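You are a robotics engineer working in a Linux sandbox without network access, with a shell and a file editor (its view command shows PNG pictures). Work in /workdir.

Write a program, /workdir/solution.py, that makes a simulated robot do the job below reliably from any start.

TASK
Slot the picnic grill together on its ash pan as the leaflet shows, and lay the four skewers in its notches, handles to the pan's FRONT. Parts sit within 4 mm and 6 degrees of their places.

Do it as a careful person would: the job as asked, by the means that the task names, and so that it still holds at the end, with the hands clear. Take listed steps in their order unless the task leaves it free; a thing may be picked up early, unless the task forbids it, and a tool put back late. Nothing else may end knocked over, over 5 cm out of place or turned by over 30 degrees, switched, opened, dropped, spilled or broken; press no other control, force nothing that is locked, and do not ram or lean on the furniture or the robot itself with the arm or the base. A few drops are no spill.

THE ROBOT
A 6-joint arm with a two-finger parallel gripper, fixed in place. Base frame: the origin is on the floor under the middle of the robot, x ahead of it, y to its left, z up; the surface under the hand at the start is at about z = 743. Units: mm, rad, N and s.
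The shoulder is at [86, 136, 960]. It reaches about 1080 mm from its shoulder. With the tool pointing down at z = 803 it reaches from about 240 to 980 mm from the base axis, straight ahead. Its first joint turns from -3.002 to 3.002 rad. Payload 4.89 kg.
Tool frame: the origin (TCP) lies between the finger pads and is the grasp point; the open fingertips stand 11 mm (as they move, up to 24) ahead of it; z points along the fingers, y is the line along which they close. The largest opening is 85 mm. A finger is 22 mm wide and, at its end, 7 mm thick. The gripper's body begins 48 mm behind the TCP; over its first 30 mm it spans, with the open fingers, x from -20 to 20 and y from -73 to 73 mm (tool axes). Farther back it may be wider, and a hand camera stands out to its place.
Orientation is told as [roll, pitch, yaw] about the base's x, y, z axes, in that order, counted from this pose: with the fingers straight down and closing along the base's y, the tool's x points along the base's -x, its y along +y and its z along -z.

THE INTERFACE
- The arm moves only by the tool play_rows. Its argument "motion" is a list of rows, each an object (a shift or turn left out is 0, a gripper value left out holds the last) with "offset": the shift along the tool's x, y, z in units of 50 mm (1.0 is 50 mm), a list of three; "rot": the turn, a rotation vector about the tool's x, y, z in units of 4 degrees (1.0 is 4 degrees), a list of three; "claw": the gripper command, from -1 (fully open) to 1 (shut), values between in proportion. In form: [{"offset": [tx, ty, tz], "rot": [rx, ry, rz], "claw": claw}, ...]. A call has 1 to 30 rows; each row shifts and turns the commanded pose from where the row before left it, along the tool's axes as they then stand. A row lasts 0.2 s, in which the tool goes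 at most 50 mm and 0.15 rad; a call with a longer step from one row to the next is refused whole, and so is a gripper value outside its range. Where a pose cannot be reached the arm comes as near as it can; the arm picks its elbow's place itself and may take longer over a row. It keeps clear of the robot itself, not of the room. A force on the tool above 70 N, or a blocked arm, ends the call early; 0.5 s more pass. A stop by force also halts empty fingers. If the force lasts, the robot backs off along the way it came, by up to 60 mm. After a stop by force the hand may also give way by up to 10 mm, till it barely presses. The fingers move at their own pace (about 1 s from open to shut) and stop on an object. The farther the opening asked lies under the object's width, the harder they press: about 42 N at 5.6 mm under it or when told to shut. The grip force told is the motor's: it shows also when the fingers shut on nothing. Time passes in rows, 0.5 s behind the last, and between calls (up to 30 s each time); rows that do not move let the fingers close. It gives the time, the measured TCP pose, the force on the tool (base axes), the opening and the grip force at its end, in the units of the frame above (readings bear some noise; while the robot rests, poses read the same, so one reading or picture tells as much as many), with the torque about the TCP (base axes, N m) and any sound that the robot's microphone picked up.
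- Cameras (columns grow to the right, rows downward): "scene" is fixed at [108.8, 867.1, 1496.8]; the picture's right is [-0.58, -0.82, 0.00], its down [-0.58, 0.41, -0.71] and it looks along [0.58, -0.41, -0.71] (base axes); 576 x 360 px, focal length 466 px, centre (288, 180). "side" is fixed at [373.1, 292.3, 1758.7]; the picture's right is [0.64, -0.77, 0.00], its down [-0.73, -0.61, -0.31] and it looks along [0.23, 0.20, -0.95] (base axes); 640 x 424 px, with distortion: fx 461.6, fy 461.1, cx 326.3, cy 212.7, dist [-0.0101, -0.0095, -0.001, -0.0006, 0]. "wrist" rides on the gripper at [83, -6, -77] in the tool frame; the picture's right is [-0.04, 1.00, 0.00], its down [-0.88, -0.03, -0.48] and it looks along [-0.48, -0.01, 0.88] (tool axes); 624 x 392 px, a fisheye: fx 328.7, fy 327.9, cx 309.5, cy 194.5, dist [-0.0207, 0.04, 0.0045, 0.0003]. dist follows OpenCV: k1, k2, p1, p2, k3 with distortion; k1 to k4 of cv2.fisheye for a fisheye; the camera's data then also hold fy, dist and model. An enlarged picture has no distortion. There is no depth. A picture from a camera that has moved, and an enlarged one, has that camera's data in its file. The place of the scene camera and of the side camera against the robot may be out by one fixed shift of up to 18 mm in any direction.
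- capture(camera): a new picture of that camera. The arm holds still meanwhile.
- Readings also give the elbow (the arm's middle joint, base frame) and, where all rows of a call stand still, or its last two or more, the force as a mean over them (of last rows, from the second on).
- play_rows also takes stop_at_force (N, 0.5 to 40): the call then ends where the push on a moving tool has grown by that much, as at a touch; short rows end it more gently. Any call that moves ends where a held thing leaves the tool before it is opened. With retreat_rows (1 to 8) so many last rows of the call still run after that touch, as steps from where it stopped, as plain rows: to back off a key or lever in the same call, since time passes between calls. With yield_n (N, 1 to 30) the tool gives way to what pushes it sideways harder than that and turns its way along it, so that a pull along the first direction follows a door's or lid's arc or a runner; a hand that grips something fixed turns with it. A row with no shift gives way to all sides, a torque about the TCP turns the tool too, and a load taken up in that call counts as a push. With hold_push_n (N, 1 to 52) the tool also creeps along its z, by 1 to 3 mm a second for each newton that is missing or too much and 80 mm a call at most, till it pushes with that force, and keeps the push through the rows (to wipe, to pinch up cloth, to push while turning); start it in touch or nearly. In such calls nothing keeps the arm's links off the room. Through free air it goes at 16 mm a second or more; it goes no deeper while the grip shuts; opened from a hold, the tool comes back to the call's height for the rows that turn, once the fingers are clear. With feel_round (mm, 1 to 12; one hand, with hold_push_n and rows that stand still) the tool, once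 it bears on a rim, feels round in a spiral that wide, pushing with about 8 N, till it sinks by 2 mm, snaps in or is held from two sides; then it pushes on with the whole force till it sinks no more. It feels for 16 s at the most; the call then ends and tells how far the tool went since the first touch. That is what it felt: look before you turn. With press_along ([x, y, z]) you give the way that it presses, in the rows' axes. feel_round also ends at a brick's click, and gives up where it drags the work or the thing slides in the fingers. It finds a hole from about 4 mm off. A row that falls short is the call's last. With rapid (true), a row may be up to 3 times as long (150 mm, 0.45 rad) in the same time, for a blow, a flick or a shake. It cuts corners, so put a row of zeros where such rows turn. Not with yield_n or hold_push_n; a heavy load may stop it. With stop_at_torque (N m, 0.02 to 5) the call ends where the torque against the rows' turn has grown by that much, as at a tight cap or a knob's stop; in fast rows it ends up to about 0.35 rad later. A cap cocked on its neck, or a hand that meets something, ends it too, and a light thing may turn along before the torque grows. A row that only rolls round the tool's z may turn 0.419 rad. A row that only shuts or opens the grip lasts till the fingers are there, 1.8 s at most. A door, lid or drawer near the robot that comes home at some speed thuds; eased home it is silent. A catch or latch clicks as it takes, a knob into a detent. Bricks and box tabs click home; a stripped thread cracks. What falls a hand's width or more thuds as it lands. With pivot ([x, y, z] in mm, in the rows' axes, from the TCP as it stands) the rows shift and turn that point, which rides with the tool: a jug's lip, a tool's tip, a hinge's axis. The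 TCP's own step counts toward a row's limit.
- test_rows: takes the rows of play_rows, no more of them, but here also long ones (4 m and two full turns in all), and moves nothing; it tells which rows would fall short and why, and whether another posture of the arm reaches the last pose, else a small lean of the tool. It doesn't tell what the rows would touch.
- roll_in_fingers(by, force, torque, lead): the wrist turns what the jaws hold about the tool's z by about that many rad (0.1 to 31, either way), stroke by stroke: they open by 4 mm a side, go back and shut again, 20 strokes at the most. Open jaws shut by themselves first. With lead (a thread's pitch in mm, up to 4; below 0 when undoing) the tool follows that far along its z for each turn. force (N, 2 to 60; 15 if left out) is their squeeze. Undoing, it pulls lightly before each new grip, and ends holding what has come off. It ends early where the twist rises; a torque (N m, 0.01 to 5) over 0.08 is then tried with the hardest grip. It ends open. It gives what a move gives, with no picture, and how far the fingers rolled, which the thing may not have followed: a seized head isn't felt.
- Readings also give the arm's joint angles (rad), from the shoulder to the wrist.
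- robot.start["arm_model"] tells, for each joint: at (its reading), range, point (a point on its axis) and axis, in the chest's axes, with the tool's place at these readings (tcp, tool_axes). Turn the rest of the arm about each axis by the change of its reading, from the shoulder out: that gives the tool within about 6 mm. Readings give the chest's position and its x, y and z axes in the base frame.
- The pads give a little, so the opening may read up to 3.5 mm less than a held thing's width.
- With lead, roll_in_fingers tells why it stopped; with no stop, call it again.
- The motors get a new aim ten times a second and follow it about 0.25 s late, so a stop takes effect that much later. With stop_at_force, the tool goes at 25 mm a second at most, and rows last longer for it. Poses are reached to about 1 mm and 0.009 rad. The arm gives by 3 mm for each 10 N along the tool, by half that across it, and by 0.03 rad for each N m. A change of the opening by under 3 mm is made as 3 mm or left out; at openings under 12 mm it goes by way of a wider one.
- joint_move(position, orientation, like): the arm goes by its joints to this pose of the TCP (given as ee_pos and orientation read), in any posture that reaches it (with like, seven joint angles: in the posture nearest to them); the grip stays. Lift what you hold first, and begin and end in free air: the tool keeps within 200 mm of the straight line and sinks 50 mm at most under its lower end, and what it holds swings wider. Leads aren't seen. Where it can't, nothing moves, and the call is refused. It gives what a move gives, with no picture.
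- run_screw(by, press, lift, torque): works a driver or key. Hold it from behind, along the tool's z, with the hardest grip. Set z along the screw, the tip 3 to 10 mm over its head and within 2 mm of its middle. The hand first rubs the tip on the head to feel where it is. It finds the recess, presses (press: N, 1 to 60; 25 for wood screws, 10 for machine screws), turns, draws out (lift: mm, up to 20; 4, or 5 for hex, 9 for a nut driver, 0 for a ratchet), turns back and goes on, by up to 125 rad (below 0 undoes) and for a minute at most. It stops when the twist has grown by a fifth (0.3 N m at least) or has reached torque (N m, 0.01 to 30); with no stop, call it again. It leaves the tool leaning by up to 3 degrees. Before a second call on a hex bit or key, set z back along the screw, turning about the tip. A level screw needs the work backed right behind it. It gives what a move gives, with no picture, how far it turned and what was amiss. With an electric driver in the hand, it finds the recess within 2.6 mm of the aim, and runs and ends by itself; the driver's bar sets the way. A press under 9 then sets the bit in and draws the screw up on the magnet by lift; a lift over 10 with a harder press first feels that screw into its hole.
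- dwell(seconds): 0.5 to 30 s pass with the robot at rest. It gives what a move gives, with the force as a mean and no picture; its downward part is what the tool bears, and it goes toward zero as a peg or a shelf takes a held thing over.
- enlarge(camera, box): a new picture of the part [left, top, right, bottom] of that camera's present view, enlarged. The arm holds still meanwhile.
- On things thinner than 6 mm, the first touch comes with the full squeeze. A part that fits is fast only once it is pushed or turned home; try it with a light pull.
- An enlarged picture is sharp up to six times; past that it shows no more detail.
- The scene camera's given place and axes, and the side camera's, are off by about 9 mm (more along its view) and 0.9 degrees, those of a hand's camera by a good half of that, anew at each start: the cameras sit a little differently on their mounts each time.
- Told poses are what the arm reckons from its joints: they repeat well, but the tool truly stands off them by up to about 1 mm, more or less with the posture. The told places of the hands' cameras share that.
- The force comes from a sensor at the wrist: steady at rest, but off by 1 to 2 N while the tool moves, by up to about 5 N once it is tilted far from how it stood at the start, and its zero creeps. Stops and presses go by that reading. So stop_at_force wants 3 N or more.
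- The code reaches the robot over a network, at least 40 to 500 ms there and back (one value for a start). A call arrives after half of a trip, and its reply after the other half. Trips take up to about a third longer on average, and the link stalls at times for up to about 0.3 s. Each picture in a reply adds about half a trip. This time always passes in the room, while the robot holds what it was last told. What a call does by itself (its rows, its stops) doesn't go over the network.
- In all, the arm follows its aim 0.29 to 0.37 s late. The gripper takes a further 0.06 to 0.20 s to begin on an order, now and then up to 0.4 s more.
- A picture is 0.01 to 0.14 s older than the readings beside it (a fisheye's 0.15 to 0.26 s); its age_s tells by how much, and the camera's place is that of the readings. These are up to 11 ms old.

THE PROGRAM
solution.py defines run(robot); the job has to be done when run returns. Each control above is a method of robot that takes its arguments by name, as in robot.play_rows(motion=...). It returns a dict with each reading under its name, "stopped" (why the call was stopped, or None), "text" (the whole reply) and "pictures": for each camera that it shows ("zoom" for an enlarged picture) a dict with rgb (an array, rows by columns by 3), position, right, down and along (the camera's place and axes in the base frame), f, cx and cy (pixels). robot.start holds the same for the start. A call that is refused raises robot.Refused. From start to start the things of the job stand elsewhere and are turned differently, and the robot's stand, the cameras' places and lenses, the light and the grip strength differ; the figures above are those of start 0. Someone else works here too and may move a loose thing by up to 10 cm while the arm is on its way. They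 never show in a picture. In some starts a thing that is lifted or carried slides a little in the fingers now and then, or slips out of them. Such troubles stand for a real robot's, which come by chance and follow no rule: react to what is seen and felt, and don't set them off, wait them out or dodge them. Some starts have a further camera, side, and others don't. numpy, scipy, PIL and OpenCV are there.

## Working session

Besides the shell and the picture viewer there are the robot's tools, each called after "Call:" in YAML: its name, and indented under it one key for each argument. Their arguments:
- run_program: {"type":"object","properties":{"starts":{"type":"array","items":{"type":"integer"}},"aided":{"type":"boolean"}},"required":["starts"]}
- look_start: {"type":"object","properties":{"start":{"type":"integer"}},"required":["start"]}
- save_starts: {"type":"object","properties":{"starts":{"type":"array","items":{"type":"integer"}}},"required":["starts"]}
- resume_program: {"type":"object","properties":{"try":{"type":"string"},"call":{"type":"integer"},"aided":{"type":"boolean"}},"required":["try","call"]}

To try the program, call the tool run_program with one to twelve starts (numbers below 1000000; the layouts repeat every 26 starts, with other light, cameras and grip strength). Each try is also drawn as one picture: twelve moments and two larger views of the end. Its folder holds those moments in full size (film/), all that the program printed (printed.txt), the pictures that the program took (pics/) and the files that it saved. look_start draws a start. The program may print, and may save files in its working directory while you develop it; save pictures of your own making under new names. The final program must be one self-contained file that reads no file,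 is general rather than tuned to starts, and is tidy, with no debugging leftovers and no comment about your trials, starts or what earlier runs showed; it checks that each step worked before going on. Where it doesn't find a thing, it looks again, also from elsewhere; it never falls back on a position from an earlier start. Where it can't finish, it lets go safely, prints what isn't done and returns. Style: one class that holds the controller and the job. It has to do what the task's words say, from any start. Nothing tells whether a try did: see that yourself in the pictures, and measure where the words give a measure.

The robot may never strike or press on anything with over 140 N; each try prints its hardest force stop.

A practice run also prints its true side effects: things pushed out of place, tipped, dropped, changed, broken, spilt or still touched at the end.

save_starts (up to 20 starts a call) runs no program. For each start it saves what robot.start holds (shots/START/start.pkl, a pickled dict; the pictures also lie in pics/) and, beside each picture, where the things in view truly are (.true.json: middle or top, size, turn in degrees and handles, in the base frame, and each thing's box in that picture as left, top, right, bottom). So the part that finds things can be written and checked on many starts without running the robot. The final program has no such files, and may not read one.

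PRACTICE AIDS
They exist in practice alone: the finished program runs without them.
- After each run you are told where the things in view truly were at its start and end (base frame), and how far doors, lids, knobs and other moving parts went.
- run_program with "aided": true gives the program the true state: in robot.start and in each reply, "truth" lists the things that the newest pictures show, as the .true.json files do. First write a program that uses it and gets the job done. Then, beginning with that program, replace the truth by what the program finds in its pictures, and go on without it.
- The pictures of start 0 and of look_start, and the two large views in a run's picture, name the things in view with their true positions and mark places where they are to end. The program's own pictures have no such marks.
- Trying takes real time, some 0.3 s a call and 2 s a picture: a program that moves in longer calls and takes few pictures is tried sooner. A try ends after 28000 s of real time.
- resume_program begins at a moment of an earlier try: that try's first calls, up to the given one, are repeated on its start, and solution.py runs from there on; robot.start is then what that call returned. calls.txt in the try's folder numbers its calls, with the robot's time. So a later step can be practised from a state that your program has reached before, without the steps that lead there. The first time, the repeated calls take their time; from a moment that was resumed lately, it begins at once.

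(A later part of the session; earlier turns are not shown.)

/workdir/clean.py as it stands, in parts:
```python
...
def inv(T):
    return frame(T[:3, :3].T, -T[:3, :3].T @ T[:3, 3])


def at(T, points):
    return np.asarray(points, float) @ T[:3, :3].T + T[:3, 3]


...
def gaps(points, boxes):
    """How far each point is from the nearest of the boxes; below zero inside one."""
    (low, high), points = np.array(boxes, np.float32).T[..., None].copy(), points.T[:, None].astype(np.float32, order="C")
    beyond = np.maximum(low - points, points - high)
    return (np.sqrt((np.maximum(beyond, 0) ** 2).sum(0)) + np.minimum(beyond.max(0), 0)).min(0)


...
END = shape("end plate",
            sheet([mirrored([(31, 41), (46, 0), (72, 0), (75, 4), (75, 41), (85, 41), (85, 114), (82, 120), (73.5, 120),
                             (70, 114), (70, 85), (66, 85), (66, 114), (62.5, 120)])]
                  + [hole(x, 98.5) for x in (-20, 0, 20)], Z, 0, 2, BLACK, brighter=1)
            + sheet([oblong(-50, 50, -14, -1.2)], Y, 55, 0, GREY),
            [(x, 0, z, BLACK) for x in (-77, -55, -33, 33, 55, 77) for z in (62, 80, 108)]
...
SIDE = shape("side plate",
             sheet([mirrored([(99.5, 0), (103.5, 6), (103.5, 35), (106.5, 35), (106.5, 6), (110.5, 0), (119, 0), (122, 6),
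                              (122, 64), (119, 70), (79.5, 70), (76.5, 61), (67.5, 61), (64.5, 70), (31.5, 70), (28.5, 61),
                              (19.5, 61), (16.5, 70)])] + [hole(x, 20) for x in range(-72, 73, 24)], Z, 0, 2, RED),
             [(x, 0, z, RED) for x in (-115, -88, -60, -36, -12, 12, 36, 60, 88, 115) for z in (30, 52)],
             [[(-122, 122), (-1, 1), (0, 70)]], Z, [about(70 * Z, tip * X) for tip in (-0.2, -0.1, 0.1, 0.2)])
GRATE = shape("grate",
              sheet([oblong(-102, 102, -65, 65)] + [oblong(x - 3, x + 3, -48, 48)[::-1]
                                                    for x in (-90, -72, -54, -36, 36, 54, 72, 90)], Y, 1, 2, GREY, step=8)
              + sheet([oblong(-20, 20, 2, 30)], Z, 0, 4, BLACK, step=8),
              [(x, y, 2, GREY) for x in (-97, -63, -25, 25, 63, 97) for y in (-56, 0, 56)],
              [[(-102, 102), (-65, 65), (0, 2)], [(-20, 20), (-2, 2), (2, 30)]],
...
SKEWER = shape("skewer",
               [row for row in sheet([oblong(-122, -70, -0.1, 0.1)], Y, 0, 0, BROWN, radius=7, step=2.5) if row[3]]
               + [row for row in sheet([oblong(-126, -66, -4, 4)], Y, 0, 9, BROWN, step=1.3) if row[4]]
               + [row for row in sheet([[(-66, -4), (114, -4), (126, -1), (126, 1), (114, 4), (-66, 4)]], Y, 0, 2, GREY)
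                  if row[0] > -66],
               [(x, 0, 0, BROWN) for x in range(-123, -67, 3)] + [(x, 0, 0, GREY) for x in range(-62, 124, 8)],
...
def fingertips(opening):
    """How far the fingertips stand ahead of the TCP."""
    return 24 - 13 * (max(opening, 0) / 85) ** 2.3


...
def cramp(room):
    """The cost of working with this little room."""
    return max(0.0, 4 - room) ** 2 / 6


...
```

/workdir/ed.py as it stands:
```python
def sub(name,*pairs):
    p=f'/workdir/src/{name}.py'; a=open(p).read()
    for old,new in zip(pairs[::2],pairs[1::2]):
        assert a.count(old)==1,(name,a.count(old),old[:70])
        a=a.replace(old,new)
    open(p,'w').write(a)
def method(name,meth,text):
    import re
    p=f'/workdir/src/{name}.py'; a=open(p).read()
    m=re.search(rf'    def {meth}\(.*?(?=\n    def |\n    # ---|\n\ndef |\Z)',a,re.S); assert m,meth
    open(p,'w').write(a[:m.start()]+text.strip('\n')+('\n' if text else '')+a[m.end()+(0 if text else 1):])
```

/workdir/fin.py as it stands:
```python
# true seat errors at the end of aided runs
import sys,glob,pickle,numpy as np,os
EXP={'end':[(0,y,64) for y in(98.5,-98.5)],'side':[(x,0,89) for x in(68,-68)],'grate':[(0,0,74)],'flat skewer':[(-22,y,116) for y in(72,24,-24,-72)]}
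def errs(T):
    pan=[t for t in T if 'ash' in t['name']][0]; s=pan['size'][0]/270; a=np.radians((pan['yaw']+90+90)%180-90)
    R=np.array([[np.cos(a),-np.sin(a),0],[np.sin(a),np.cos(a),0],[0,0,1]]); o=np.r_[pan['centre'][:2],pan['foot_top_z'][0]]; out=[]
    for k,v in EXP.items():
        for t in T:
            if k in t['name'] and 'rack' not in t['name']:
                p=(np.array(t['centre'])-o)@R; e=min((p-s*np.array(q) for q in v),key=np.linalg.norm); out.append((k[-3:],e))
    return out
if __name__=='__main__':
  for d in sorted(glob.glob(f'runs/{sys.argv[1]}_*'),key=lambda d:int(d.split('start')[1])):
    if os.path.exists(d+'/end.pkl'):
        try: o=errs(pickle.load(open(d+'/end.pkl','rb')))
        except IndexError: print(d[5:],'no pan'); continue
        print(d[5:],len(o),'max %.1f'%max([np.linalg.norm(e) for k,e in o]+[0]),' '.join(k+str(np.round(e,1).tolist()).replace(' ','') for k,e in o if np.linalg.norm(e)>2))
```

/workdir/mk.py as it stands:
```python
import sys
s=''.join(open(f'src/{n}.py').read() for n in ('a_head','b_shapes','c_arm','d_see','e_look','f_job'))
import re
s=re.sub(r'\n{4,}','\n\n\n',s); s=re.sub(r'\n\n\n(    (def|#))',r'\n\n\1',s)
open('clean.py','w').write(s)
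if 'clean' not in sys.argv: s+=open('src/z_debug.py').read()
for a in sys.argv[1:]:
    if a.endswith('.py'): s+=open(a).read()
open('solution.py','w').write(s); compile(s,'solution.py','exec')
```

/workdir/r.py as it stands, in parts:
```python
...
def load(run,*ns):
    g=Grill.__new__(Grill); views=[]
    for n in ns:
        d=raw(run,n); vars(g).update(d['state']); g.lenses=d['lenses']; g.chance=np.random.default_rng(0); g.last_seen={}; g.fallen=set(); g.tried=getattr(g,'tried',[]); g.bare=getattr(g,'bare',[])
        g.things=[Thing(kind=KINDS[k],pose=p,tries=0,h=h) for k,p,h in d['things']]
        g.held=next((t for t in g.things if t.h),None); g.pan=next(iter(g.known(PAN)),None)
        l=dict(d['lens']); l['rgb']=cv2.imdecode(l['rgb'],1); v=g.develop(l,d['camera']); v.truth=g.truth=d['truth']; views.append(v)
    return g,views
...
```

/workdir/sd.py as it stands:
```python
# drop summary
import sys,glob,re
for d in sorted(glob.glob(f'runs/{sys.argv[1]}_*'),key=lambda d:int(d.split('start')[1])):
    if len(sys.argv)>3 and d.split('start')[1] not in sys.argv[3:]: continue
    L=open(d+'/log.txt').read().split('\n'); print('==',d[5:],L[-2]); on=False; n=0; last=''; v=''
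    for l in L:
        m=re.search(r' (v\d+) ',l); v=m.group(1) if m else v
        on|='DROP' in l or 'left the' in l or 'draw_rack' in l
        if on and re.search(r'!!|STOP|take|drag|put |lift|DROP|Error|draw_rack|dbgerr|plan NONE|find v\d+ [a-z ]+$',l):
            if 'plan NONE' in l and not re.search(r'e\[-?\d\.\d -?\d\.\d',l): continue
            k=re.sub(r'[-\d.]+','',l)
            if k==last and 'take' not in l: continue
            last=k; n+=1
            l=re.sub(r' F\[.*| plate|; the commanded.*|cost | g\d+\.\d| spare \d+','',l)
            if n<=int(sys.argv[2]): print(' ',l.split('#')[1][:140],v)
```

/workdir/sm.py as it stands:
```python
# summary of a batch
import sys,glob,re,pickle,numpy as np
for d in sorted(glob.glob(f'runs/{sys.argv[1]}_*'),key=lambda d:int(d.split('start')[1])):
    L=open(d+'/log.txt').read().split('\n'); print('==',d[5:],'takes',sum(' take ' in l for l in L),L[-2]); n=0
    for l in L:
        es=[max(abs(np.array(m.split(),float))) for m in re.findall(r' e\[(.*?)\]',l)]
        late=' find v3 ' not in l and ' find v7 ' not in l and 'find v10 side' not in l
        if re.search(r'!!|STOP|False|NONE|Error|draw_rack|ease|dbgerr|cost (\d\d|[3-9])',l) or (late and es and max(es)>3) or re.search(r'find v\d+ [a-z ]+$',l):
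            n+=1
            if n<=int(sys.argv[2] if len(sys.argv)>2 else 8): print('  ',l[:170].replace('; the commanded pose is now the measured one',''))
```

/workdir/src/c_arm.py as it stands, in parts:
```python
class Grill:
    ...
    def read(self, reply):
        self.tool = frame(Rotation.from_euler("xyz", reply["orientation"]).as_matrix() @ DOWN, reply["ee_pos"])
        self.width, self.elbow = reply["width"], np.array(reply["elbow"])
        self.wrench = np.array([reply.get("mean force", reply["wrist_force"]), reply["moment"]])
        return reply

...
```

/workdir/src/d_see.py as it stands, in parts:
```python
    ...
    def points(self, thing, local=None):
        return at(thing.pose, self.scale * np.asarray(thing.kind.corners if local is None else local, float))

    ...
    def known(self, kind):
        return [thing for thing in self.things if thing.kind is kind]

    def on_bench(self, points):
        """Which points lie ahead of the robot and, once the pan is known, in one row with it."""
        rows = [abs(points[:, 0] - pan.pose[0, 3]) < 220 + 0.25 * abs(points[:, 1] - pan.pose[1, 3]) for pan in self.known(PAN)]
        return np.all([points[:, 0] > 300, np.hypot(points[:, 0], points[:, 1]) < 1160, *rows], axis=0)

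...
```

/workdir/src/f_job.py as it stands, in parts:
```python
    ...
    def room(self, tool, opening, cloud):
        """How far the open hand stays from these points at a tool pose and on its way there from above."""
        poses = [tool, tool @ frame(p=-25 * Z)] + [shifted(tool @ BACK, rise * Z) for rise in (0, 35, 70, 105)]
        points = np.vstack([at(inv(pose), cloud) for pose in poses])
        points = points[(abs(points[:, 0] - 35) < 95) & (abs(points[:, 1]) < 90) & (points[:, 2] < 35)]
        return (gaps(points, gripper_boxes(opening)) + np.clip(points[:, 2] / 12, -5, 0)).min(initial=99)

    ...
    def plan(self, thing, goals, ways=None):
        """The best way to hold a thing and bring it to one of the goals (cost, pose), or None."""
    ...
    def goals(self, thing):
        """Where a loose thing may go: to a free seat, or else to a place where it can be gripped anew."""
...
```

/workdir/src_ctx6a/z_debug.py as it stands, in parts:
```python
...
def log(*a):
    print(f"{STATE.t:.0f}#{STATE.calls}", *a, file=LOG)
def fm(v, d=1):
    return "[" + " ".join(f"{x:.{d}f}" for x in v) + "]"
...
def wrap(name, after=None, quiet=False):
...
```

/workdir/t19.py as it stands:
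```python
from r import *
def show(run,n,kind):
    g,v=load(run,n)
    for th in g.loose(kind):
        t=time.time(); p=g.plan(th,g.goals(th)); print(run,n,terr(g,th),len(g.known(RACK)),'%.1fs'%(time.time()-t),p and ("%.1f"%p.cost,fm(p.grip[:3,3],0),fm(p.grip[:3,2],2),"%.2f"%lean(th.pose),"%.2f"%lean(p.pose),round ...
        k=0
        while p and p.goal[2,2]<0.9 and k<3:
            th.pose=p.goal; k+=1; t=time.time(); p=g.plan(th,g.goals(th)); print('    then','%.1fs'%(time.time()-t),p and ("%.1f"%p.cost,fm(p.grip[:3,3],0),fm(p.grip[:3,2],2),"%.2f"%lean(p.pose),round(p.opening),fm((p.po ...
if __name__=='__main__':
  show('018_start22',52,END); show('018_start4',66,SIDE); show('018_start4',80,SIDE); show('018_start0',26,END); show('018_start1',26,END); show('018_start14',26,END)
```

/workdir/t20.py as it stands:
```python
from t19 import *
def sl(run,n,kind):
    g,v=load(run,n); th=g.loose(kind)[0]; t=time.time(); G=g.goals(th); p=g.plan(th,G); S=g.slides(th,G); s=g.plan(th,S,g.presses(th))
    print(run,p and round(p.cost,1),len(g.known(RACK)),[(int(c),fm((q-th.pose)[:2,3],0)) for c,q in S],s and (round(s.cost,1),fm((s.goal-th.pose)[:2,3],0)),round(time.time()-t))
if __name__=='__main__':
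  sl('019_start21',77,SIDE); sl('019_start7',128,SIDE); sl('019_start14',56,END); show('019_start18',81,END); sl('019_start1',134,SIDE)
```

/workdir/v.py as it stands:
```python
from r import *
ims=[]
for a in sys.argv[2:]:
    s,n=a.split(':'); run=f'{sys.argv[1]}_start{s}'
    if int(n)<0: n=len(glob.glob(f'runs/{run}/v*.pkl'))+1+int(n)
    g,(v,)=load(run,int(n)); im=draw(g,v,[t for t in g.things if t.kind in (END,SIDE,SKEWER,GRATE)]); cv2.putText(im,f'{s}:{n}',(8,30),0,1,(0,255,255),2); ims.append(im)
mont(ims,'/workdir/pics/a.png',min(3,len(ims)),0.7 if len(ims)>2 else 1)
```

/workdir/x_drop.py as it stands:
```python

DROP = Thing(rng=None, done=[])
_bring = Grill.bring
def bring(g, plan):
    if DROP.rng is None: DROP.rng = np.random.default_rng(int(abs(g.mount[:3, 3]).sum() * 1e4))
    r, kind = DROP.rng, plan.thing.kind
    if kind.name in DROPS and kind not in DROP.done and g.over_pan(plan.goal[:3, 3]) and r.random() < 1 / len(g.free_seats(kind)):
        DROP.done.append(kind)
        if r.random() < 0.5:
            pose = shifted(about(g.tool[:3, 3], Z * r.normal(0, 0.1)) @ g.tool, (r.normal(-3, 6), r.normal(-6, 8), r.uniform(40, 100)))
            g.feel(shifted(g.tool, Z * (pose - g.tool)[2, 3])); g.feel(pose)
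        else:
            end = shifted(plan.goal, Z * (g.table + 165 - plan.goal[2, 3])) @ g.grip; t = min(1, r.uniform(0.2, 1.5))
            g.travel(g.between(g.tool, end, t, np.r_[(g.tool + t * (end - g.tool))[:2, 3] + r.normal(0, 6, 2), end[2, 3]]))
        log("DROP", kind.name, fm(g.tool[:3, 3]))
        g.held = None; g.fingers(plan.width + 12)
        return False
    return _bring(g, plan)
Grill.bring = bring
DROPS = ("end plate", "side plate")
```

View /workdir/pics/a.png

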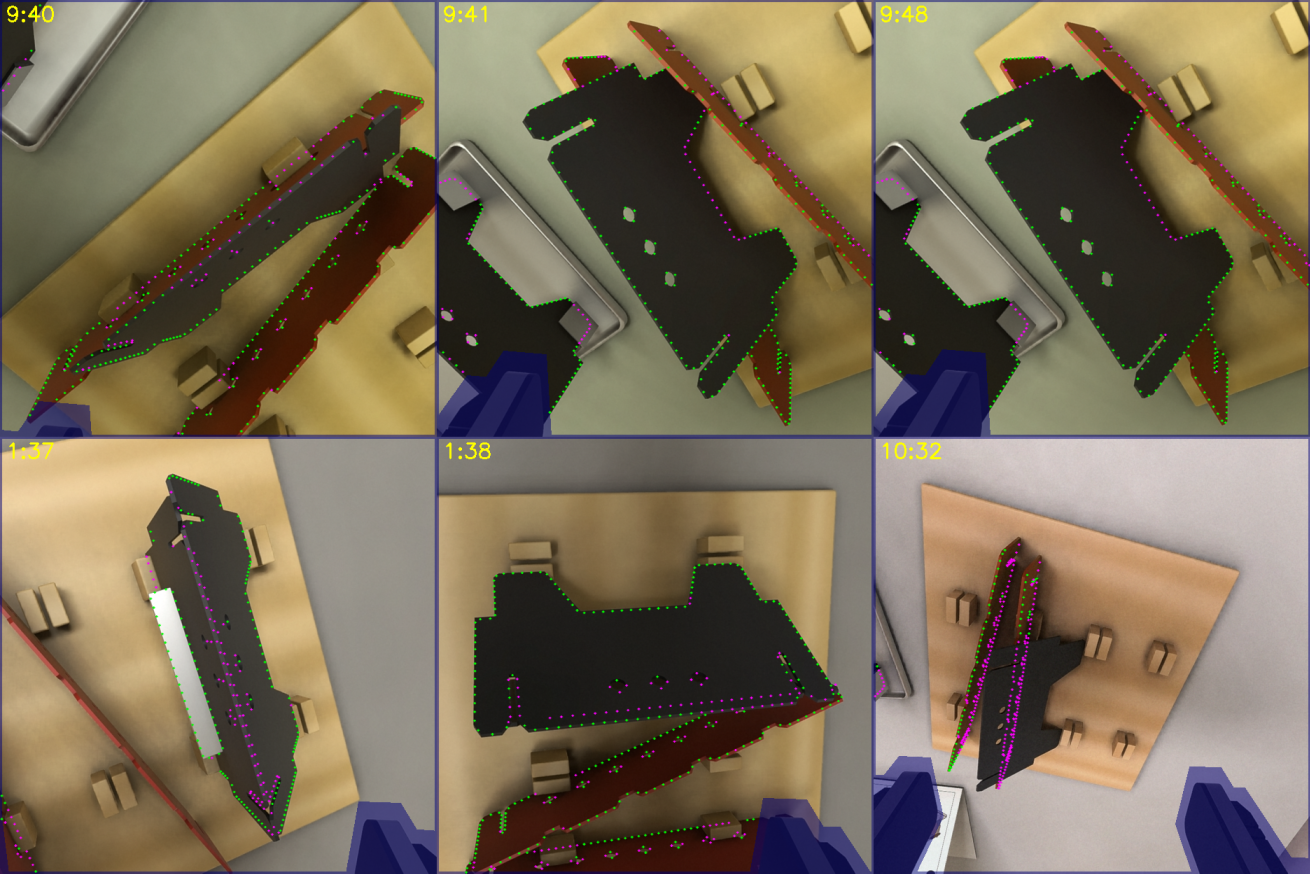

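```bash
cd /workdir && python3 - <<'E'
import ed
ed.sub('f_job', '''            around = raised if by_edges else near
            cost += cramp(self.room(entry, way.opening, around))
            if cost + least < best.cost:
                cost += 10 * (gaps(at(inv(tool), around), [[(-11, 11), (-way.width / 2 - 4, way.width / 2 + 4), (-40, 22)]]) < 0).any()
''', '''            around = raised if by_edges else near
            sweep = [(-11, 11), (way.width / 2 - 1, way.opening / 2), (-40, fingertips(way.width))]
            cost += cramp(self.room(entry, way.opening, around)) + 10 * (gaps(at(inv(entry), around), paired([sweep])) < 0).any()
''')
ed.sub('b_shapes', '''    finger += [[x, (-y[1], -y[0]), z] for x, y, z in finger]
    return finger + [[(-20, 20), (-66 - y / 6, 66 + y / 6), (-78, -48)], [(-40, 40), (-60, 60), (-100, -72)],
                     [(-42, 42), (-42, 42), (-290, -100)], [(40, 115), (-36, 36), (-115, -62)]]
''', '''    return paired(finger) + [[(-20, 20), (-66 - y / 6, 66 + y / 6), (-78, -48)], [(-40, 40), (-60, 60), (-100, -72)],
                             [(-42, 42), (-42, 42), (-290, -100)], [(40, 115), (-36, 36), (-115, -62)]]
''', '''def gripper_boxes(opening):''', '''def paired(boxes):
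    return boxes + [[x, (-y[1], -y[0]), z] for x, y, z in boxes]


def gripper_boxes(opening):''')
ed.sub('z_debug', 'wrap("lift",', 'wrap("fingers", lambda g, r, o: f"shut {g.width}" if o == 0 and not 1.7 < g.width < 2.4 and not g.held else None)\nwrap("lift",')
E
python3 mk.py; python3 - <<'E'
from t20 import *
show('021_start1',38,END); show('021_start8',32,END); show('021_start9',41,END); show('020_start6',64,SIDE); show('020_start0',26,END)
import re
for s in (0,4,5,25):
    run=f'020_start{s}'; n=[int(m) for m in re.findall(r'confirm v(\d+) True ske',open(f'runs/{run}/log.txt').read())][0]; show(run,n,SKEWER)
E
```

```text
021_start1 38 end s0.00 t1/2 e[-0.0 0.5 -0.3] y0.2 1 4.2s ('16.0', '[0 0 125]', '[0.66 0.00 -0.75]', '0.02', '0.00', 22, '[0.66 -0.01 -0.75]', 'goal', '0.00', '[629 517 741]')
021_start1 38 end s0.00 t33/32 e[-0.2 0.2 -1.2] y0.2 1 5.6s ('13.0', '[0 0 119]', '[0.18 0.00 -0.98]', '0.57', '0.30', 22, '[0.18 0.29 -0.94]', 'goal', '0.00', '[629 517 741]')
021_start8 32 end s0.00 t1/2 e[-0.3 0.8 -0.5] y-0.1 0 6.2s ('17.1', '[-10 0 126]', '[0.78 0.00 -0.62]', '0.02', '-0.00', 22, '[0.78 -0.08 -0.62]', 'goal', '0.00', '[548 422 736]')
021_start8 32 end s0.00 t35/35 e[-0.1 0.4 -1.0] y-0.1 0 3.7s ('14.4', '[0 0 126]', '[0.00 0.00 -1.00]', '0.61', '0.30', 22, '[0.03 0.29 -0.96]', 'goal', '0.00', '[548 422 736]')
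021_start9 41 end s0.00 t30/30 e[0.2 1.1 0.2] y0.2 1 2.9s ('0.8', '[0 0 102]', '[0.00 0.00 -1.00]', '0.52', '0.52', 22, '[-0.00 0.49 -0.87]', 'goal', '-0.00', '[643 91 751]')
020_start6 64 sid s0.00 t119/119 e[0.2 0.6 0.1] y0.3 1 4.2s ('12.3', '[-0 14 32]', '[0.46 -0.88 0.10]', '2.08', '2.08', 78, '[0.46 0.35 -0.82]', 'goal', '1.17', '[517 750 765]')
    then 2.7s ('2.0', '[0 0 61]', '[0.00 0.00 -1.00]', '0.80', 26, '[-0.14 0.70 -0.70]', 'goal', '-0.00', '[494 419 799]')
020_start0 26 end s0.00 t5/5 e[-0.7 -0.0 -2.1] y0.6 0 0.3s ('1.5', '[10 0 97]', '[-0.35 0.00 -0.94]', '0.08', '-0.04', 22, '[0.34 0.09 -0.94]', 'goal', '0.00', '[708 343 746]')
020_start0 26 end s0.00 t5/5 e[-0.9 -0.8 -1.2] y0.7 0 0.8s ('4.6', '[20 0 118]', '[-0.66 0.00 -0.75]', '0.08', '-0.09', 22, '[0.64 0.15 -0.75]', 'goal', '0.00', '[708 343 746]')
020_start0 57 ske s0.00 t0/0 e[-9.2 -14.3 0.2] y4.5 0 0.1s ('1.5', '[-89 0 13]', '[0.00 0.00 -1.00]', '-0.00', '-0.00', 20, '[0.00 0.00 -1.00]', 'goal', '-0.00', '[657 523 863]')
020_start0 57 ske s0.00 t0/0 e[-12.1 17.1 0.1] y4.5 0 0.1s ('1.5', '[-89 0 13]', '[0.00 0.00 -1.00]', '-0.00', '-0.00', 20, '[0.00 0.00 -1.00]', 'goal', '-0.00', '[657 523 863]')
020_start0 57 ske s0.00 t0/0 e[-7.1 -14.8 0.3] y4.5 0 0.1s ('1.4', '[-89 0 13]', '[0.00 0.00 -1.00]', '-0.00', '-0.00', 20, '[0.00 0.00 -1.00]', 'goal', '-0.00', '[657 523 863]')
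020_start0 57 ske s0.00 t1/2 e[-0.6 -1.1 0.1] y-0.0 0 0.0s ('1.3', '[-89 0 19]', '[0.00 0.00 -1.00]', '-0.00', '-0.00', 28, '[-0.02 -0.00 -1.00]', 'goal', '-0.00', '[657 523 863]')
020_start4 64 ske s0.00 t5/0 e[0.2 0.1 -0.2] y-0.4 0 0.0s ('0.2', '[-90 0 14]', '[0.00 0.00 -1.00]', '0.09', '0.09', 29, '[0.02 0.09 -1.00]', 'goal', '0.00', '[651 393 855]')
020_start4 64 ske s0.00 t0/0 e[0.6 0.4 0.2] y-0.5 0 0.6s ('8.1', '[-126 0 21]', '[0.56 0.00 -0.83]', '-0.00', '-0.00', 24, '[0.57 -0.06 -0.82]', 'goal', '0.00', '[651 393 855]')
020_start4 64 ske s0.00 t0/0 e[0.5 -0.4 -0.1] y-0.2 0 0.5s ('7.5', '[-90 0 13]', '[0.00 0.00 -1.00]', '0.00', '0.00', 20, '[-0.01 0.00 -1.00]', 'goal', '0.00', '[651 393 855]')
020_start4 64 ske s0.00 t9/0 e[0.3 -0.4 0.3] y-0.5 0 0.1s ('1.2', '[-90 -2 13]', '[0.00 0.16 -0.99]', '-0.16', '-0.16', 20, '[0.01 -0.00 -1.00]', 'goal', '0.00', '[651 393 855]')
020_start5 57 ske s0.00 t0/0 e[-1.5 1.0 2.7] y-0.2 0 0.2s ('1.2', '[-86 0 13]', '[0.00 0.00 -1.00]', '-0.00', '-0.00', 19, '[0.00 0.00 -1.00]', 'goal', '0.00', '[611 343 849]')
020_start5 57 ske s0.00 t0/0 e[-2.0 0.5 2.6] y-0.1 0 0.2s ('1.2', '[-86 0 13]', '[0.00 0.00 -1.00]', '-0.00', '-0.00', 19, '[0.00 0.00 -1.00]', 'goal', '0.00', '[611 343 849]')
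020_start5 57 ske s0.00 t0/0 e[-1.7 -0.3 2.6] y0.1 0 0.1s ('0.4', '[-86 0 13]', '[0.00 0.00 -1.00]', '-0.00', '-0.00', 19, '[0.00 0.00 -1.00]', 'goal', '0.00', '[611 343 849]')
020_start5 57 ske s0.00 t45/0 e[-2.2 -0.2 3.4] y-0.2 0 0.0s ('1.4', '[-86 8 10]', '[0.00 -0.60 -0.80]', '0.79', '0.79', 27, '[-0.02 0.14 -0.99]', 'goal', '0.00', '[611 343 849]')
020_start25 64 ske s0.00 t0/0 e[-0.6 -0.4 0.3] y0.4 0 0.1s ('2.1', '[-88 0 13]', '[0.00 0.00 -1.00]', '0.00', '0.00', 20, '[0.00 0.00 -1.00]', 'goal', '0.00', '[513 401 852]')
020_start25 64 ske s0.00 t8/0 e[-1.0 -0.1 0.3] y0.4 0 0.1s ('1.4', '[-88 -2 13]', '[0.00 0.16 -0.99]', '-0.15', '-0.15', 20, '[0.00 0.01 -1.00]', 'goal', '0.00', '[513 401 852]')
020_start25 64 ske s0.00 t1/0 e[-0.3 -0.5 0.2] y0.4 0 0.1s ('1.2', '[-88 0 13]', '[0.00 0.00 -1.00]', '-0.02', '-0.02', 20, '[0.00 -0.02 -1.00]', 'goal', '0.00', '[513 401 852]')
020_start25 64 ske s0.00 t7/0 e[-0.3 0.0 0.4] y0.4 0 0.1s ('1.2', '[-88 -3 16]', '[0.00 0.16 -0.99]', '0.12', '0.12', 20, '[0.01 0.28 -0.96]', 'goal', '0.00', '[513 401 852]')
```

```bash
cd /workdir && python3 - <<'E'
import ed
ed.sub('f_job', '(52, 44, 37, 31, 23, 17)', '(52, 44, 37, 31, 23, 17, 11)')
E
python3 mk.py; python3 - <<'E'
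from t20 import *
show('021_start1',38,END); show('021_start8',32,END)
E
cat > x_late.py <<'E'

DROPS = ("grate", "skewer")
E
python3 mk.py x_drop.py x_late.py
```

```text
021_start1 38 end s0.00 t1/2 e[-0.0 0.5 -0.3] y0.2 1 5.1s ('16.0', '[0 0 125]', '[0.66 0.00 -0.75]', '0.02', '0.00', 22, '[0.66 -0.01 -0.75]', 'goal', '0.00', '[629 517 741]')
021_start1 38 end s0.00 t33/32 e[-0.2 0.2 -1.2] y0.2 1 6.8s ('13.0', '[0 0 119]', '[0.18 0.00 -0.98]', '0.57', '0.30', 22, '[0.18 0.29 -0.94]', 'goal', '0.00', '[629 517 741]')
021_start8 32 end s0.00 t1/2 e[-0.3 0.8 -0.5] y-0.1 0 7.0s ('17.1', '[-10 0 126]', '[0.78 0.00 -0.62]', '0.02', '-0.00', 22, '[0.78 -0.08 -0.62]', 'goal', '0.00', '[548 422 736]')
021_start8 32 end s0.00 t35/35 e[-0.1 0.4 -1.0] y-0.1 0 4.3s ('14.4', '[0 0 126]', '[0.00 0.00 -1.00]', '0.61', '0.30', 22, '[0.03 0.29 -0.96]', 'goal', '0.00', '[548 422 736]')
```

Call:
run_program:
  starts: [11,15,16,17,20,24,2,3]
  aided: true

```text
start 11: the program ran to its end; ended at 932 s after 406 calls; force stops 0; side effects: none; picture: runs/022_start11/film.png
truly, at the start (base frame, mm): steel ash pan middle [683.0, 264.0, 751.0], turned -90.0 degrees; black end plate middle [685.0, 657.0, 800.0], turned -178.0 degrees; red side plate middle [689.0, 539.0, 776.0], turned 174.0 degrees; black end plate middle [696.0, 599.0, 800.0], turned -6.0 degrees; red side plate middle [682.0, 477.0, 776.0], turned 174.0 degrees; fire grate middle [693.0, -122.0, 757.0], turned 179.0 degrees; flat skewer middle [674.0, 57.0, 758.0], turned -90.0 degrees; flat skewer middle [695.0, 25.0, 758.0], turned -91.0 degrees; flat skewer middle [695.0, -7.0, 758.0], turned -91.0 degrees; flat skewer middle [694.0, -40.0, 758.0], turned -91.0 degrees
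truly, at the end (base frame, mm): steel ash pan middle [683.0, 264.0, 751.0], turned -90.0 degrees; black end plate middle [683.0, 359.0, 796.0], turned 0.0 degrees; red side plate middle [617.0, 264.0, 820.0], turned -90.0 degrees; black end plate middle [683.0, 169.0, 796.0], turned 180.0 degrees; red side plate middle [748.0, 264.0, 820.0], turned -90.0 degrees; fire grate middle [682.0, 264.0, 805.0], turned -90.0 degrees; flat skewer middle [662.0, 195.0, 846.0], turned -90.0 degrees; flat skewer middle [662.0, 241.0, 846.0], turned -90.0 degrees; flat skewer middle [661.0, 333.0, 846.0], turned -90.0 degrees; flat skewer middle [661.0, 288.0, 846.0], turned -90.0 degrees; picnic grill leaflet middle [959.0, 301.0, 867.0], turned -90.0 degrees; plate rack middle [693.0, 573.0, 750.0], turned -96.0 degrees
The grill is built and the four skewers lie in its notches.

start 15: the program ran to its end; ended at 915 s after 406 calls; force stops 0; side effects: none; picture: runs/022_start15/film.png
truly, at the start (base frame, mm): steel ash pan middle [698.0, 257.0, 764.0], turned -96.0 degrees; black end plate middle [676.0, 686.0, 817.0], turned -7.0 degrees; red side plate middle [659.0, 553.0, 791.0], turned 173.0 degrees; black end plate middle [667.0, 618.0, 817.0], turned -7.0 degrees; red side plate middle [650.0, 485.0, 791.0], turned 173.0 degrees; fire grate middle [648.0, -135.0, 770.0], turned 178.0 degrees; flat skewer middle [643.0, 64.0, 770.0], turned -101.0 degrees; flat skewer middle [654.0, 25.0, 770.0], turned -92.0 degrees; flat skewer middle [637.0, -10.0, 770.0], turned -96.0 degrees; flat skewer middle [652.0, -46.0, 770.0], turned -92.0 degrees
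truly, at the end (base frame, mm): steel ash pan middle [698.0, 257.0, 764.0], turned -96.0 degrees; black end plate middle [708.0, 360.0, 812.0], turned -6.0 degrees; red side plate middle [627.0, 264.0, 839.0], turned -96.0 degrees; black end plate middle [686.0, 154.0, 812.0], turned 174.0 degrees; red side plate middle [769.0, 249.0, 839.0], turned 84.0 degrees; fire grate middle [698.0, 256.0, 823.0], turned 84.0 degrees; flat skewer middle [682.0, 334.0, 867.0], turned -96.0 degrees; flat skewer middle [671.0, 234.0, 867.0], turned -96.0 degrees; flat skewer middle [666.0, 183.0, 867.0], turned -96.0 degrees; flat skewer middle [677.0, 284.0, 867.0], turned -96.0 degrees; picnic grill leaflet middle [999.0, 228.0, 877.0], turned -96.0 degrees; plate rack middle [664.0, 590.0, 762.0], turned -97.0 degrees
The grill is built and the four skewers lie in its notches.

start 16: the program ran to its end; ended at 981 s after 400 calls; force stops 0; side effects: none; picture: runs/022_start16/film.png
truly, at the start (base frame, mm): steel ash pan middle [669.0, 235.0, 759.0], turned -85.0 degrees; black end plate middle [671.0, 638.0, 811.0], turned 2.0 degrees; red side plate middle [688.0, 508.0, 786.0], turned 160.0 degrees; black end plate middle [672.0, 575.0, 811.0], turned -178.0 degrees; red side plate middle [677.0, 440.0, 786.0], turned -178.0 degrees; fire grate middle [629.0, -176.0, 764.0], turned -176.0 degrees; flat skewer middle [615.0, 21.0, 764.0], turned -86.0 degrees; flat skewer middle [607.0, -6.0, 764.0], turned -85.0 degrees; flat skewer middle [635.0, -41.0, 764.0], turned -83.0 degrees; flat skewer middle [623.0, -86.0, 764.0], turned -86.0 degrees; skewer board middle [624.0, -103.0, 751.0], turned -86.0 degrees
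truly, at the end (base frame, mm): steel ash pan middle [669.0, 235.0, 759.0], turned -85.0 degrees; black end plate middle [660.0, 336.0, 806.0], turned 5.0 degrees; red side plate middle [600.0, 228.0, 832.0], turned 95.0 degrees; black end plate middle [678.0, 134.0, 806.0], turned -175.0 degrees; red side plate middle [739.0, 241.0, 832.0], turned -85.0 degrees; fire grate middle [670.0, 234.0, 816.0], turned 95.0 degrees; flat skewer middle [649.0, 208.0, 860.0], turned -85.0 degrees; flat skewer middle [644.0, 258.0, 860.0], turned -85.0 degrees; flat skewer middle [640.0, 307.0, 860.0], turned -85.0 degrees; flat skewer middle [654.0, 159.0, 860.0], turned 95.0 degrees; picnic grill leaflet middle [973.0, 209.0, 873.0], turned -100.0 degrees; plate rack middle [674.0, 543.0, 757.0], turned -88.0 degrees
The grill is built and the four skewers lie in its notches.

start 17: the program ran to its end; ended at 855 s after 389 calls; force stops 0; side effects: none; picture: runs/022_start17/film.png
truly, at the start (base frame, mm): steel ash pan middle [579.0, 332.0, 756.0], turned -79.0 degrees; black end plate middle [537.0, 760.0, 810.0], turned 5.0 degrees; red side plate middle [568.0, 602.0, 784.0], turned -180.0 degrees; black end plate middle [544.0, 690.0, 810.0], turned 5.0 degrees; red side plate middle [557.0, 554.0, 784.0], turned -175.0 degrees; fire grate middle [664.0, -52.0, 762.0], turned -167.0 degrees; flat skewer middle [623.0, 132.0, 761.0], turned -77.0 degrees; flat skewer middle [631.0, 99.0, 761.0], turned -77.0 degrees; flat skewer middle [667.0, 81.0, 761.0], turned 105.0 degrees; flat skewer middle [641.0, 45.0, 761.0], turned -74.0 degrees; skewer board middle [649.0, 18.0, 748.0], turned -77.0 degrees
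truly, at the end (base frame, mm): steel ash pan middle [580.0, 332.0, 756.0], turned -79.0 degrees; black end plate middle [561.0, 437.0, 805.0], turned 11.0 degrees; red side plate middle [508.0, 319.0, 832.0], turned 100.0 degrees; black end plate middle [599.0, 228.0, 805.0], turned -169.0 degrees; red side plate middle [651.0, 346.0, 832.0], turned -80.0 degrees; fire grate middle [580.0, 333.0, 816.0], turned 100.0 degrees; flat skewer middle [543.0, 405.0, 861.0], turned -80.0 degrees; flat skewer middle [552.0, 354.0, 861.0], turned -80.0 degrees; flat skewer middle [560.0, 302.0, 861.0], turned -80.0 degrees; flat skewer middle [571.0, 251.0, 861.0], turned -80.0 degrees; plate rack middle [547.0, 661.0, 754.0], turned -85.0 degrees; picnic grill leaflet middle [927.0, 371.0, 869.0], turned -91.0 degrees
The grill is built and the four skewers lie in its notches.

start 20: the program ran to its end; ended at 907 s after 395 calls; force stops 0; side effects: none; picture: runs/022_start20/film.png
truly, at the start (base frame, mm): steel ash pan middle [622.0, 383.0, 750.0], turned -80.0 degrees; black end plate middle [555.0, 768.0, 801.0], turned 8.0 degrees; red side plate middle [566.0, 659.0, 776.0], turned -167.0 degrees; black end plate middle [564.0, 707.0, 801.0], turned -172.0 degrees; red side plate middle [577.0, 597.0, 776.0], turned -167.0 degrees; fire grate middle [629.0, -8.0, 755.0], turned -174.0 degrees; flat skewer middle [607.0, 191.0, 754.0], turned -84.0 degrees; flat skewer middle [611.0, 155.0, 754.0], turned -84.0 degrees; flat skewer middle [615.0, 119.0, 754.0], turned -84.0 degrees; flat skewer middle [619.0, 83.0, 754.0], turned -84.0 degrees; skewer board middle [620.0, 66.0, 742.0], turned -84.0 degrees
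truly, at the end (base frame, mm): steel ash pan middle [622.0, 384.0, 750.0], turned -80.0 degrees; black end plate middle [605.0, 482.0, 796.0], turned 10.0 degrees; red side plate middle [554.0, 373.0, 821.0], turned 100.0 degrees; black end plate middle [639.0, 286.0, 796.0], turned -170.0 degrees; red side plate middle [690.0, 396.0, 821.0], turned 100.0 degrees; fire grate middle [622.0, 383.0, 806.0], turned 100.0 degrees; flat skewer middle [587.0, 451.0, 849.0], turned -80.0 degrees; flat skewer middle [596.0, 403.0, 849.0], turned -80.0 degrees; flat skewer middle [604.0, 356.0, 849.0], turned -80.0 degrees; flat skewer middle [611.0, 308.0, 849.0], turned -80.0 degrees; picnic grill leaflet middle [923.0, 354.0, 864.0], turned -96.0 degrees; plate rack middle [568.0, 676.0, 748.0], turned -82.0 degrees
The grill is built and the four skewers lie in its notches.

start 24: the program ran to its end; ended at 912 s after 412 calls; force stops 0; side effects: none; picture: runs/022_start24/film.png
truly, at the start (base frame, mm): steel ash pan middle [615.0, 451.0, 765.0], turned -79.0 degrees; black end plate middle [561.0, 877.0, 817.0], turned 9.0 degrees; red side plate middle [580.0, 748.0, 792.0], turned 9.0 degrees; black end plate middle [571.0, 811.0, 817.0], turned 9.0 degrees; red side plate middle [590.0, 682.0, 792.0], turned -171.0 degrees; fire grate middle [667.0, 75.0, 771.0], turned -170.0 degrees; flat skewer middle [636.0, 257.0, 769.0], turned -80.0 degrees; flat skewer middle [641.0, 224.0, 769.0], turned -80.0 degrees; flat skewer middle [647.0, 191.0, 769.0], turned -78.0 degrees; flat skewer middle [653.0, 158.0, 769.0], turned -80.0 degrees
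truly, at the end (base frame, mm): steel ash pan middle [616.0, 451.0, 765.0], turned -79.0 degrees; black end plate middle [597.0, 550.0, 812.0], turned 11.0 degrees; red side plate middle [548.0, 437.0, 838.0], turned 101.0 degrees; black end plate middle [636.0, 352.0, 812.0], turned -169.0 degrees; red side plate middle [685.0, 464.0, 838.0], turned -79.0 degrees; fire grate middle [616.0, 450.0, 823.0], turned 101.0 degrees; flat skewer middle [589.0, 471.0, 866.0], turned -79.0 degrees; flat skewer middle [579.0, 519.0, 866.0], turned -79.0 degrees; flat skewer middle [599.0, 422.0, 866.0], turned 101.0 degrees; flat skewer middle [609.0, 374.0, 866.0], turned -79.0 degrees; picnic grill leaflet middle [929.0, 533.0, 880.0], turned -94.0 degrees; plate rack middle [575.0, 785.0, 764.0], turned -81.0 degrees; skewer board middle [663.0, 146.0, 758.0], turned -79.0 degrees
truly, parts that move: brown carton front bottom flap turns from 90 (shut) to 0 (open) degrees: 0 at the start, 0 to 0 on the way, 0 at the end; brown carton left bottom flap turns from 90 (shut) to 0 (open) degrees: 0 at the start, 0 to 0 on the way, 0 at the end
The grill is built and the four skewers lie in its notches.

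start 2: the program ran to its end; ended at 889 s after 408 calls; force stops 0; side effects: none; picture: runs/022_start2/film.png
truly, at the start (base frame, mm): steel ash pan middle [553.0, 339.0, 761.0], turned -84.0 degrees; black end plate middle [514.0, 738.0, 813.0], turned 4.0 degrees; red side plate middle [523.0, 609.0, 788.0], turned -176.0 degrees; black end plate middle [519.0, 672.0, 813.0], turned 4.0 degrees; red side plate middle [528.0, 543.0, 788.0], turned -176.0 degrees; fire grate middle [537.0, -42.0, 767.0], turned 174.0 degrees; flat skewer middle [557.0, 141.0, 767.0], turned -96.0 degrees; flat skewer middle [553.0, 108.0, 767.0], turned -96.0 degrees; flat skewer middle [550.0, 75.0, 767.0], turned -96.0 degrees; flat skewer middle [546.0, 42.0, 767.0], turned -96.0 degrees; plate rack middle [521.0, 645.0, 760.0], turned -86.0 degrees
truly, at the end (base frame, mm): steel ash pan middle [553.0, 341.0, 761.0], turned -83.0 degrees; black end plate middle [542.0, 441.0, 808.0], turned 7.0 degrees; red side plate middle [484.0, 334.0, 834.0], turned -84.0 degrees; black end plate middle [564.0, 242.0, 808.0], turned -173.0 degrees; red side plate middle [622.0, 349.0, 834.0], turned -84.0 degrees; fire grate middle [553.0, 339.0, 818.0], turned 97.0 degrees; flat skewer middle [534.0, 314.0, 861.0], turned -83.0 degrees; flat skewer middle [523.0, 411.0, 861.0], turned -83.0 degrees; flat skewer middle [529.0, 363.0, 861.0], turned -83.0 degrees; flat skewer middle [539.0, 266.0, 861.0], turned -83.0 degrees; plate rack middle [521.0, 646.0, 760.0], turned -86.0 degrees; picnic grill leaflet middle [889.0, 321.0, 876.0], turned -78.0 degrees; skewer board middle [544.0, 26.0, 755.0], turned -96.0 degrees
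The grill is built and the four skewers lie in its notches.

start 3: the program ran to its end; ended at 802 s after 331 calls; force stops 0; side effects: none; picture: runs/022_start3/film.png
truly, at the start (base frame, mm): steel ash pan middle [673.0, 334.0, 755.0], turned -87.0 degrees; black end plate middle [651.0, 707.0, 803.0], turned -1.0 degrees; red side plate middle [650.0, 587.0, 779.0], turned -1.0 degrees; black end plate middle [651.0, 646.0, 803.0], turned -1.0 degrees; red side plate middle [650.0, 506.0, 779.0], turned 5.0 degrees; fire grate middle [685.0, -64.0, 761.0], turned -177.0 degrees; flat skewer middle [651.0, 173.0, 742.0], turned 91.0 degrees; flat skewer middle [670.0, 93.0, 762.0], turned -90.0 degrees; flat skewer middle [695.0, 62.0, 762.0], turned -85.0 degrees; flat skewer middle [693.0, 25.0, 762.0], turned -87.0 degrees; skewer board middle [693.0, 9.0, 749.0], turned -87.0 degrees
truly, at the end (base frame, mm): steel ash pan middle [673.0, 334.0, 755.0], turned -87.0 degrees; black end plate middle [669.0, 428.0, 798.0], turned 3.0 degrees; red side plate middle [737.0, 337.0, 822.0], turned -88.0 degrees; black end plate middle [677.0, 241.0, 798.0], turned -177.0 degrees; red side plate middle [609.0, 332.0, 822.0], turned 93.0 degrees; fire grate middle [679.0, -58.0, 768.0], turned -167.0 degrees; flat skewer middle [691.0, -174.0, 742.0], turned -87.0 degrees; flat skewer middle [670.0, 93.0, 762.0], turned -90.0 degrees; flat skewer middle [695.0, 62.0, 762.0], turned -84.0 degrees; flat skewer middle [691.0, 36.0, 762.0], turned -75.0 degrees; plate rack middle [651.0, 620.0, 753.0], turned -91.0 degrees; picnic grill leaflet middle [1005.0, 364.0, 870.0], turned -99.0 degrees
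Not done: grate, skewer; 1 grate(s) couldn't be seated.
```

```bash
cd /workdir && python3 sd.py 022 8 3;  python3 sm.py 022 5 | cut -c1-150; python3 fin.py 022; python3 v.py 022 16:-1 24:-1 3:-3
```

```text
== 022_start3 801#331 END cpu 55 mem 328
  221 DROP grate [677.5 -57.1 879.2] v52
  222 !! ['heard: thud'] [677.5, -57.2, 879.2] v52
  222 put False left[6.5 -390.5 56.7] v52
  239 plan NONE 1 gra s0.95 t176/4 e[0.9 0.7 -25.2] y0.1  v59
== 022_start2 takes 11 889#408 END cpu 59 mem 324
   455#195 put False left[11.7 -16.8 105.8] F[-0.2 0.2 -1.5] held False 
   506#219 take grate True cost 21.9 G[0 0 30] z[0.15 0.00 -0.99] lean 0.00 to 0.00 goal -0.00 open 24 spare 303 off[0.5 0.3 -0.6] w4.1 g39.7 F[-0.1 1
   734#333 !! ['heard: thud'] [451.3, 27.9, 916.8]
   734#333 put False left[2.8 -275.5 42.2] F[-0.0 1.0 -0.5] held False 
== 022_start3 takes 6 801#331 END cpu 55 mem 328
   564#222 !! ['heard: thud'] [677.5, -57.2, 879.2]
   564#222 put False left[6.5 -390.5 56.7] F[0.5 0.7 -0.9] held False 
   589#235 find v57 grate gra s0.86 t176/4 e[0.7 0.7 -25.6] y0.0 
   603#239 confirm v59 True gra s0.95 t176/4 e[0.9 0.7 -25.2] y0.1  
   603#239 plan NONE 1 gra s0.95 t176/4 e[0.9 0.7 -25.2] y0.1 
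== 022_start11 takes 11 932#406 END cpu 59 mem 315
   499#205 !! ['heard: thud'] [687.9, 40.6, 927.2]
   499#205 put False left[5.4 -223.4 108.0] F[0.1 -0.3 -0.9] held False 
   646#268 put False left[2.4 6.8 52.5] F[0.1 -0.1 -0.5] held False 
== 022_start15 takes 12 914#406 END cpu 76 mem 317
   445#194 !! ['heard: thud'] [640.3, -145.0, 883.0]
   445#194 put False left[-57.3 -401.4 46.0] F[-0.5 0.8 -0.8] held False 
   591#256 !! ['heard: thud'] [576.2, 66.8, 922.6]
   591#256 put False left[-18.5 -277.2 42.3] F[-0.3 0.4 0.3] held False 
   700#306 feel STOP [0 0 10] F[-0.5 0.5 1.0] M[-0.08, -0.1, -0.02] 
== 022_start16 takes 11 980#400 END cpu 65 mem 315
   493#199 !! ['heard: thud'] [633.3, -185.9, 894.8]
   493#199 put False left[-35.0 -421.5 65.1] F[-0.7 0.8 -1.1] held False 
   733#294 !! ['heard: thud'] [538.9, 28.5, 919.2]
   733#294 put False left[-18.0 -221.4 46.6] F[-0.1 0.6 -0.2] held False 
   852#346 find v87 skewer ske s0.60 t7/101 e[0.2 1.8 -4.0] y-174.6 
== 022_start17 takes 11 854#389 END cpu 58 mem 315
   438#197 put False left[85.3 -389.1 54.3] F[0.4 0.8 -2.0] held False 
   641#288 put False left[84.8 -317.3 30.2] F[0.8 0.2 -1.1] held False 
== 022_start20 takes 11 906#395 END cpu 57 mem 317
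   475#200 !! ['heard: thud'] [634.0, -24.3, 878.8]
   475#200 put False left[12.6 -409.3 58.4] F[0.1 -0.1 -0.8] held False 
   634#264 put False left[4.8 -2.1 47.6] F[0.1 0.0 0.1] held False 
== 022_start24 takes 11 911#412 END cpu 59 mem 317
   146#62 take end plate True cost 4.0 G[-20 0 110] z[0.66 0.00 -0.75] lean 0.03 to 0.04 goal 0.00 open 22 spare 7 off[1.0 0.9 -0.2] w2.0 g30.7 F[0.6 
   481#213 put False left[40.7 -384.4 28.7] F[0.4 0.6 -0.6] held False 
   764#338 put False left[4.6 5.2 47.0] F[0.1 0.3 0.9] held False 
022_start2 9 max 2.0 ate[-0.2,-2.0,-0.1]
022_start3 9 max 452.5 ate[-14.5,-391.8,-39.2] wer[12.2,-440.0,-105.0] wer[5.3,-172.2,-85.0] wer[28.6,-204.5,-85.0] wer[23.2,-230.3,-85.0]
022_start11 9 max 1.2 
022_start15 9 max 1.5 
022_start16 9 max 1.4 
022_start17 9 max 1.7 
022_start20 9 max 1.9 
022_start24 9 max 1.1 
```

View /workdir/pics/a.png

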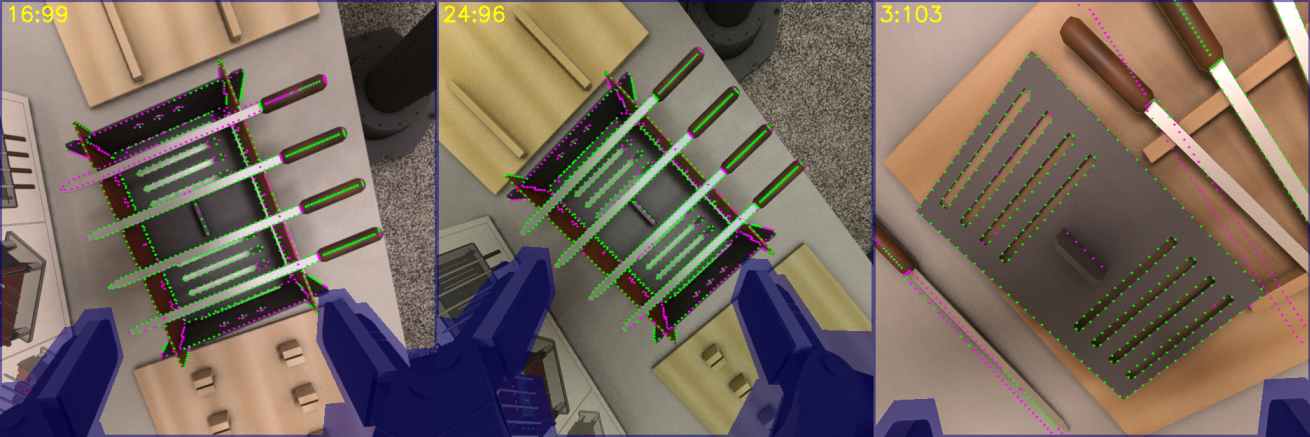

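```bash
cd /workdir && python3 - <<'E'
import ed
ed.sub('d_see', 'likely = self.on_bench(centres) & (centres[:, 2] > self.table - 3)', 'likely = self.on_bench(centres) & (centres[:, 2] > self.table - 3) & ((poses[:, 2, 2] > 0) | (kind is not GRATE))')
E
python3 mk.py; grep -E "gra " runs/022_start2/log.txt | tail -5 | cut -c1-140; python3 - <<'E'
from t20 import *
g,v=load('021_start1',38)
for th in g.known(END): print(fm(g.points(th,[(0,0,0)])[0]),fm(g.points(th,[(0,0,120)])[0]))
import re
n=[int(m) for m in re.findall(r'confirm v(\d+) True gra',open('runs/022_start2/log.txt').read())][-2]
g,v=load('022_start2',n); th=g.known(GRATE)[0]; p=g.plan(th,g.goals(th)); print(n,p.cost,fm(at(inv(g.pan.pose),th.pose[:3,3])/g.scale))
for o in g.things:
    if o is not th: print(o.kind.name, g.room(p.entry@p.grip,p.opening,g.points(o,o.kind.cloud)), g.room(p.goal@p.grip,p.opening,g.points(o,o.kind.cloud)))
E
```

```text
407#180 confirm v50 True gra s0.96 t0/0 e[-0.5 -1.1 -0.1] y0.5  
476#208 find v55 grate gra s0.79 t17/16 e[-0.4 -0.4 0.3] y0.3 
488#212 confirm v57 True gra s0.89 t16/16 e[-0.1 -0.6 0.1] y0.2 seat[-0.7 -2.9 -26.2] a16.5 
549#247 check_grip v59 gra s0.85 t10/11 e[-0.1 -0.2 0.9] y-0.3 G[-4.3 0.0 29.7] z[0.32 0.00 -0.95] 
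572#258 confirm v61 True gra s0.80 t0/0 e[0.1 -1.3 0.3] y-0.3 seat[-1.5 0.2 0.4] a0.4 
[581.8 788.8 745.9] [582.3 786.8 863.7]
[576.2 847.3 769.5] [575.7 783.9 868.9]
57 19.90608008012257 [2.6 -0.5 33.5]
ash pan 99.0 99.0
side plate -6.874969482421875 6.844542513605253
side plate -3.1321640014648438 5.277677127892019
end plate 99.0 99.0
end plate 12.303269414695023 6.564987860061677
skewer 99.0 99.0
skewer 99.0 99.0
skewer 99.0 99.0
skewer 99.0 99.0
```

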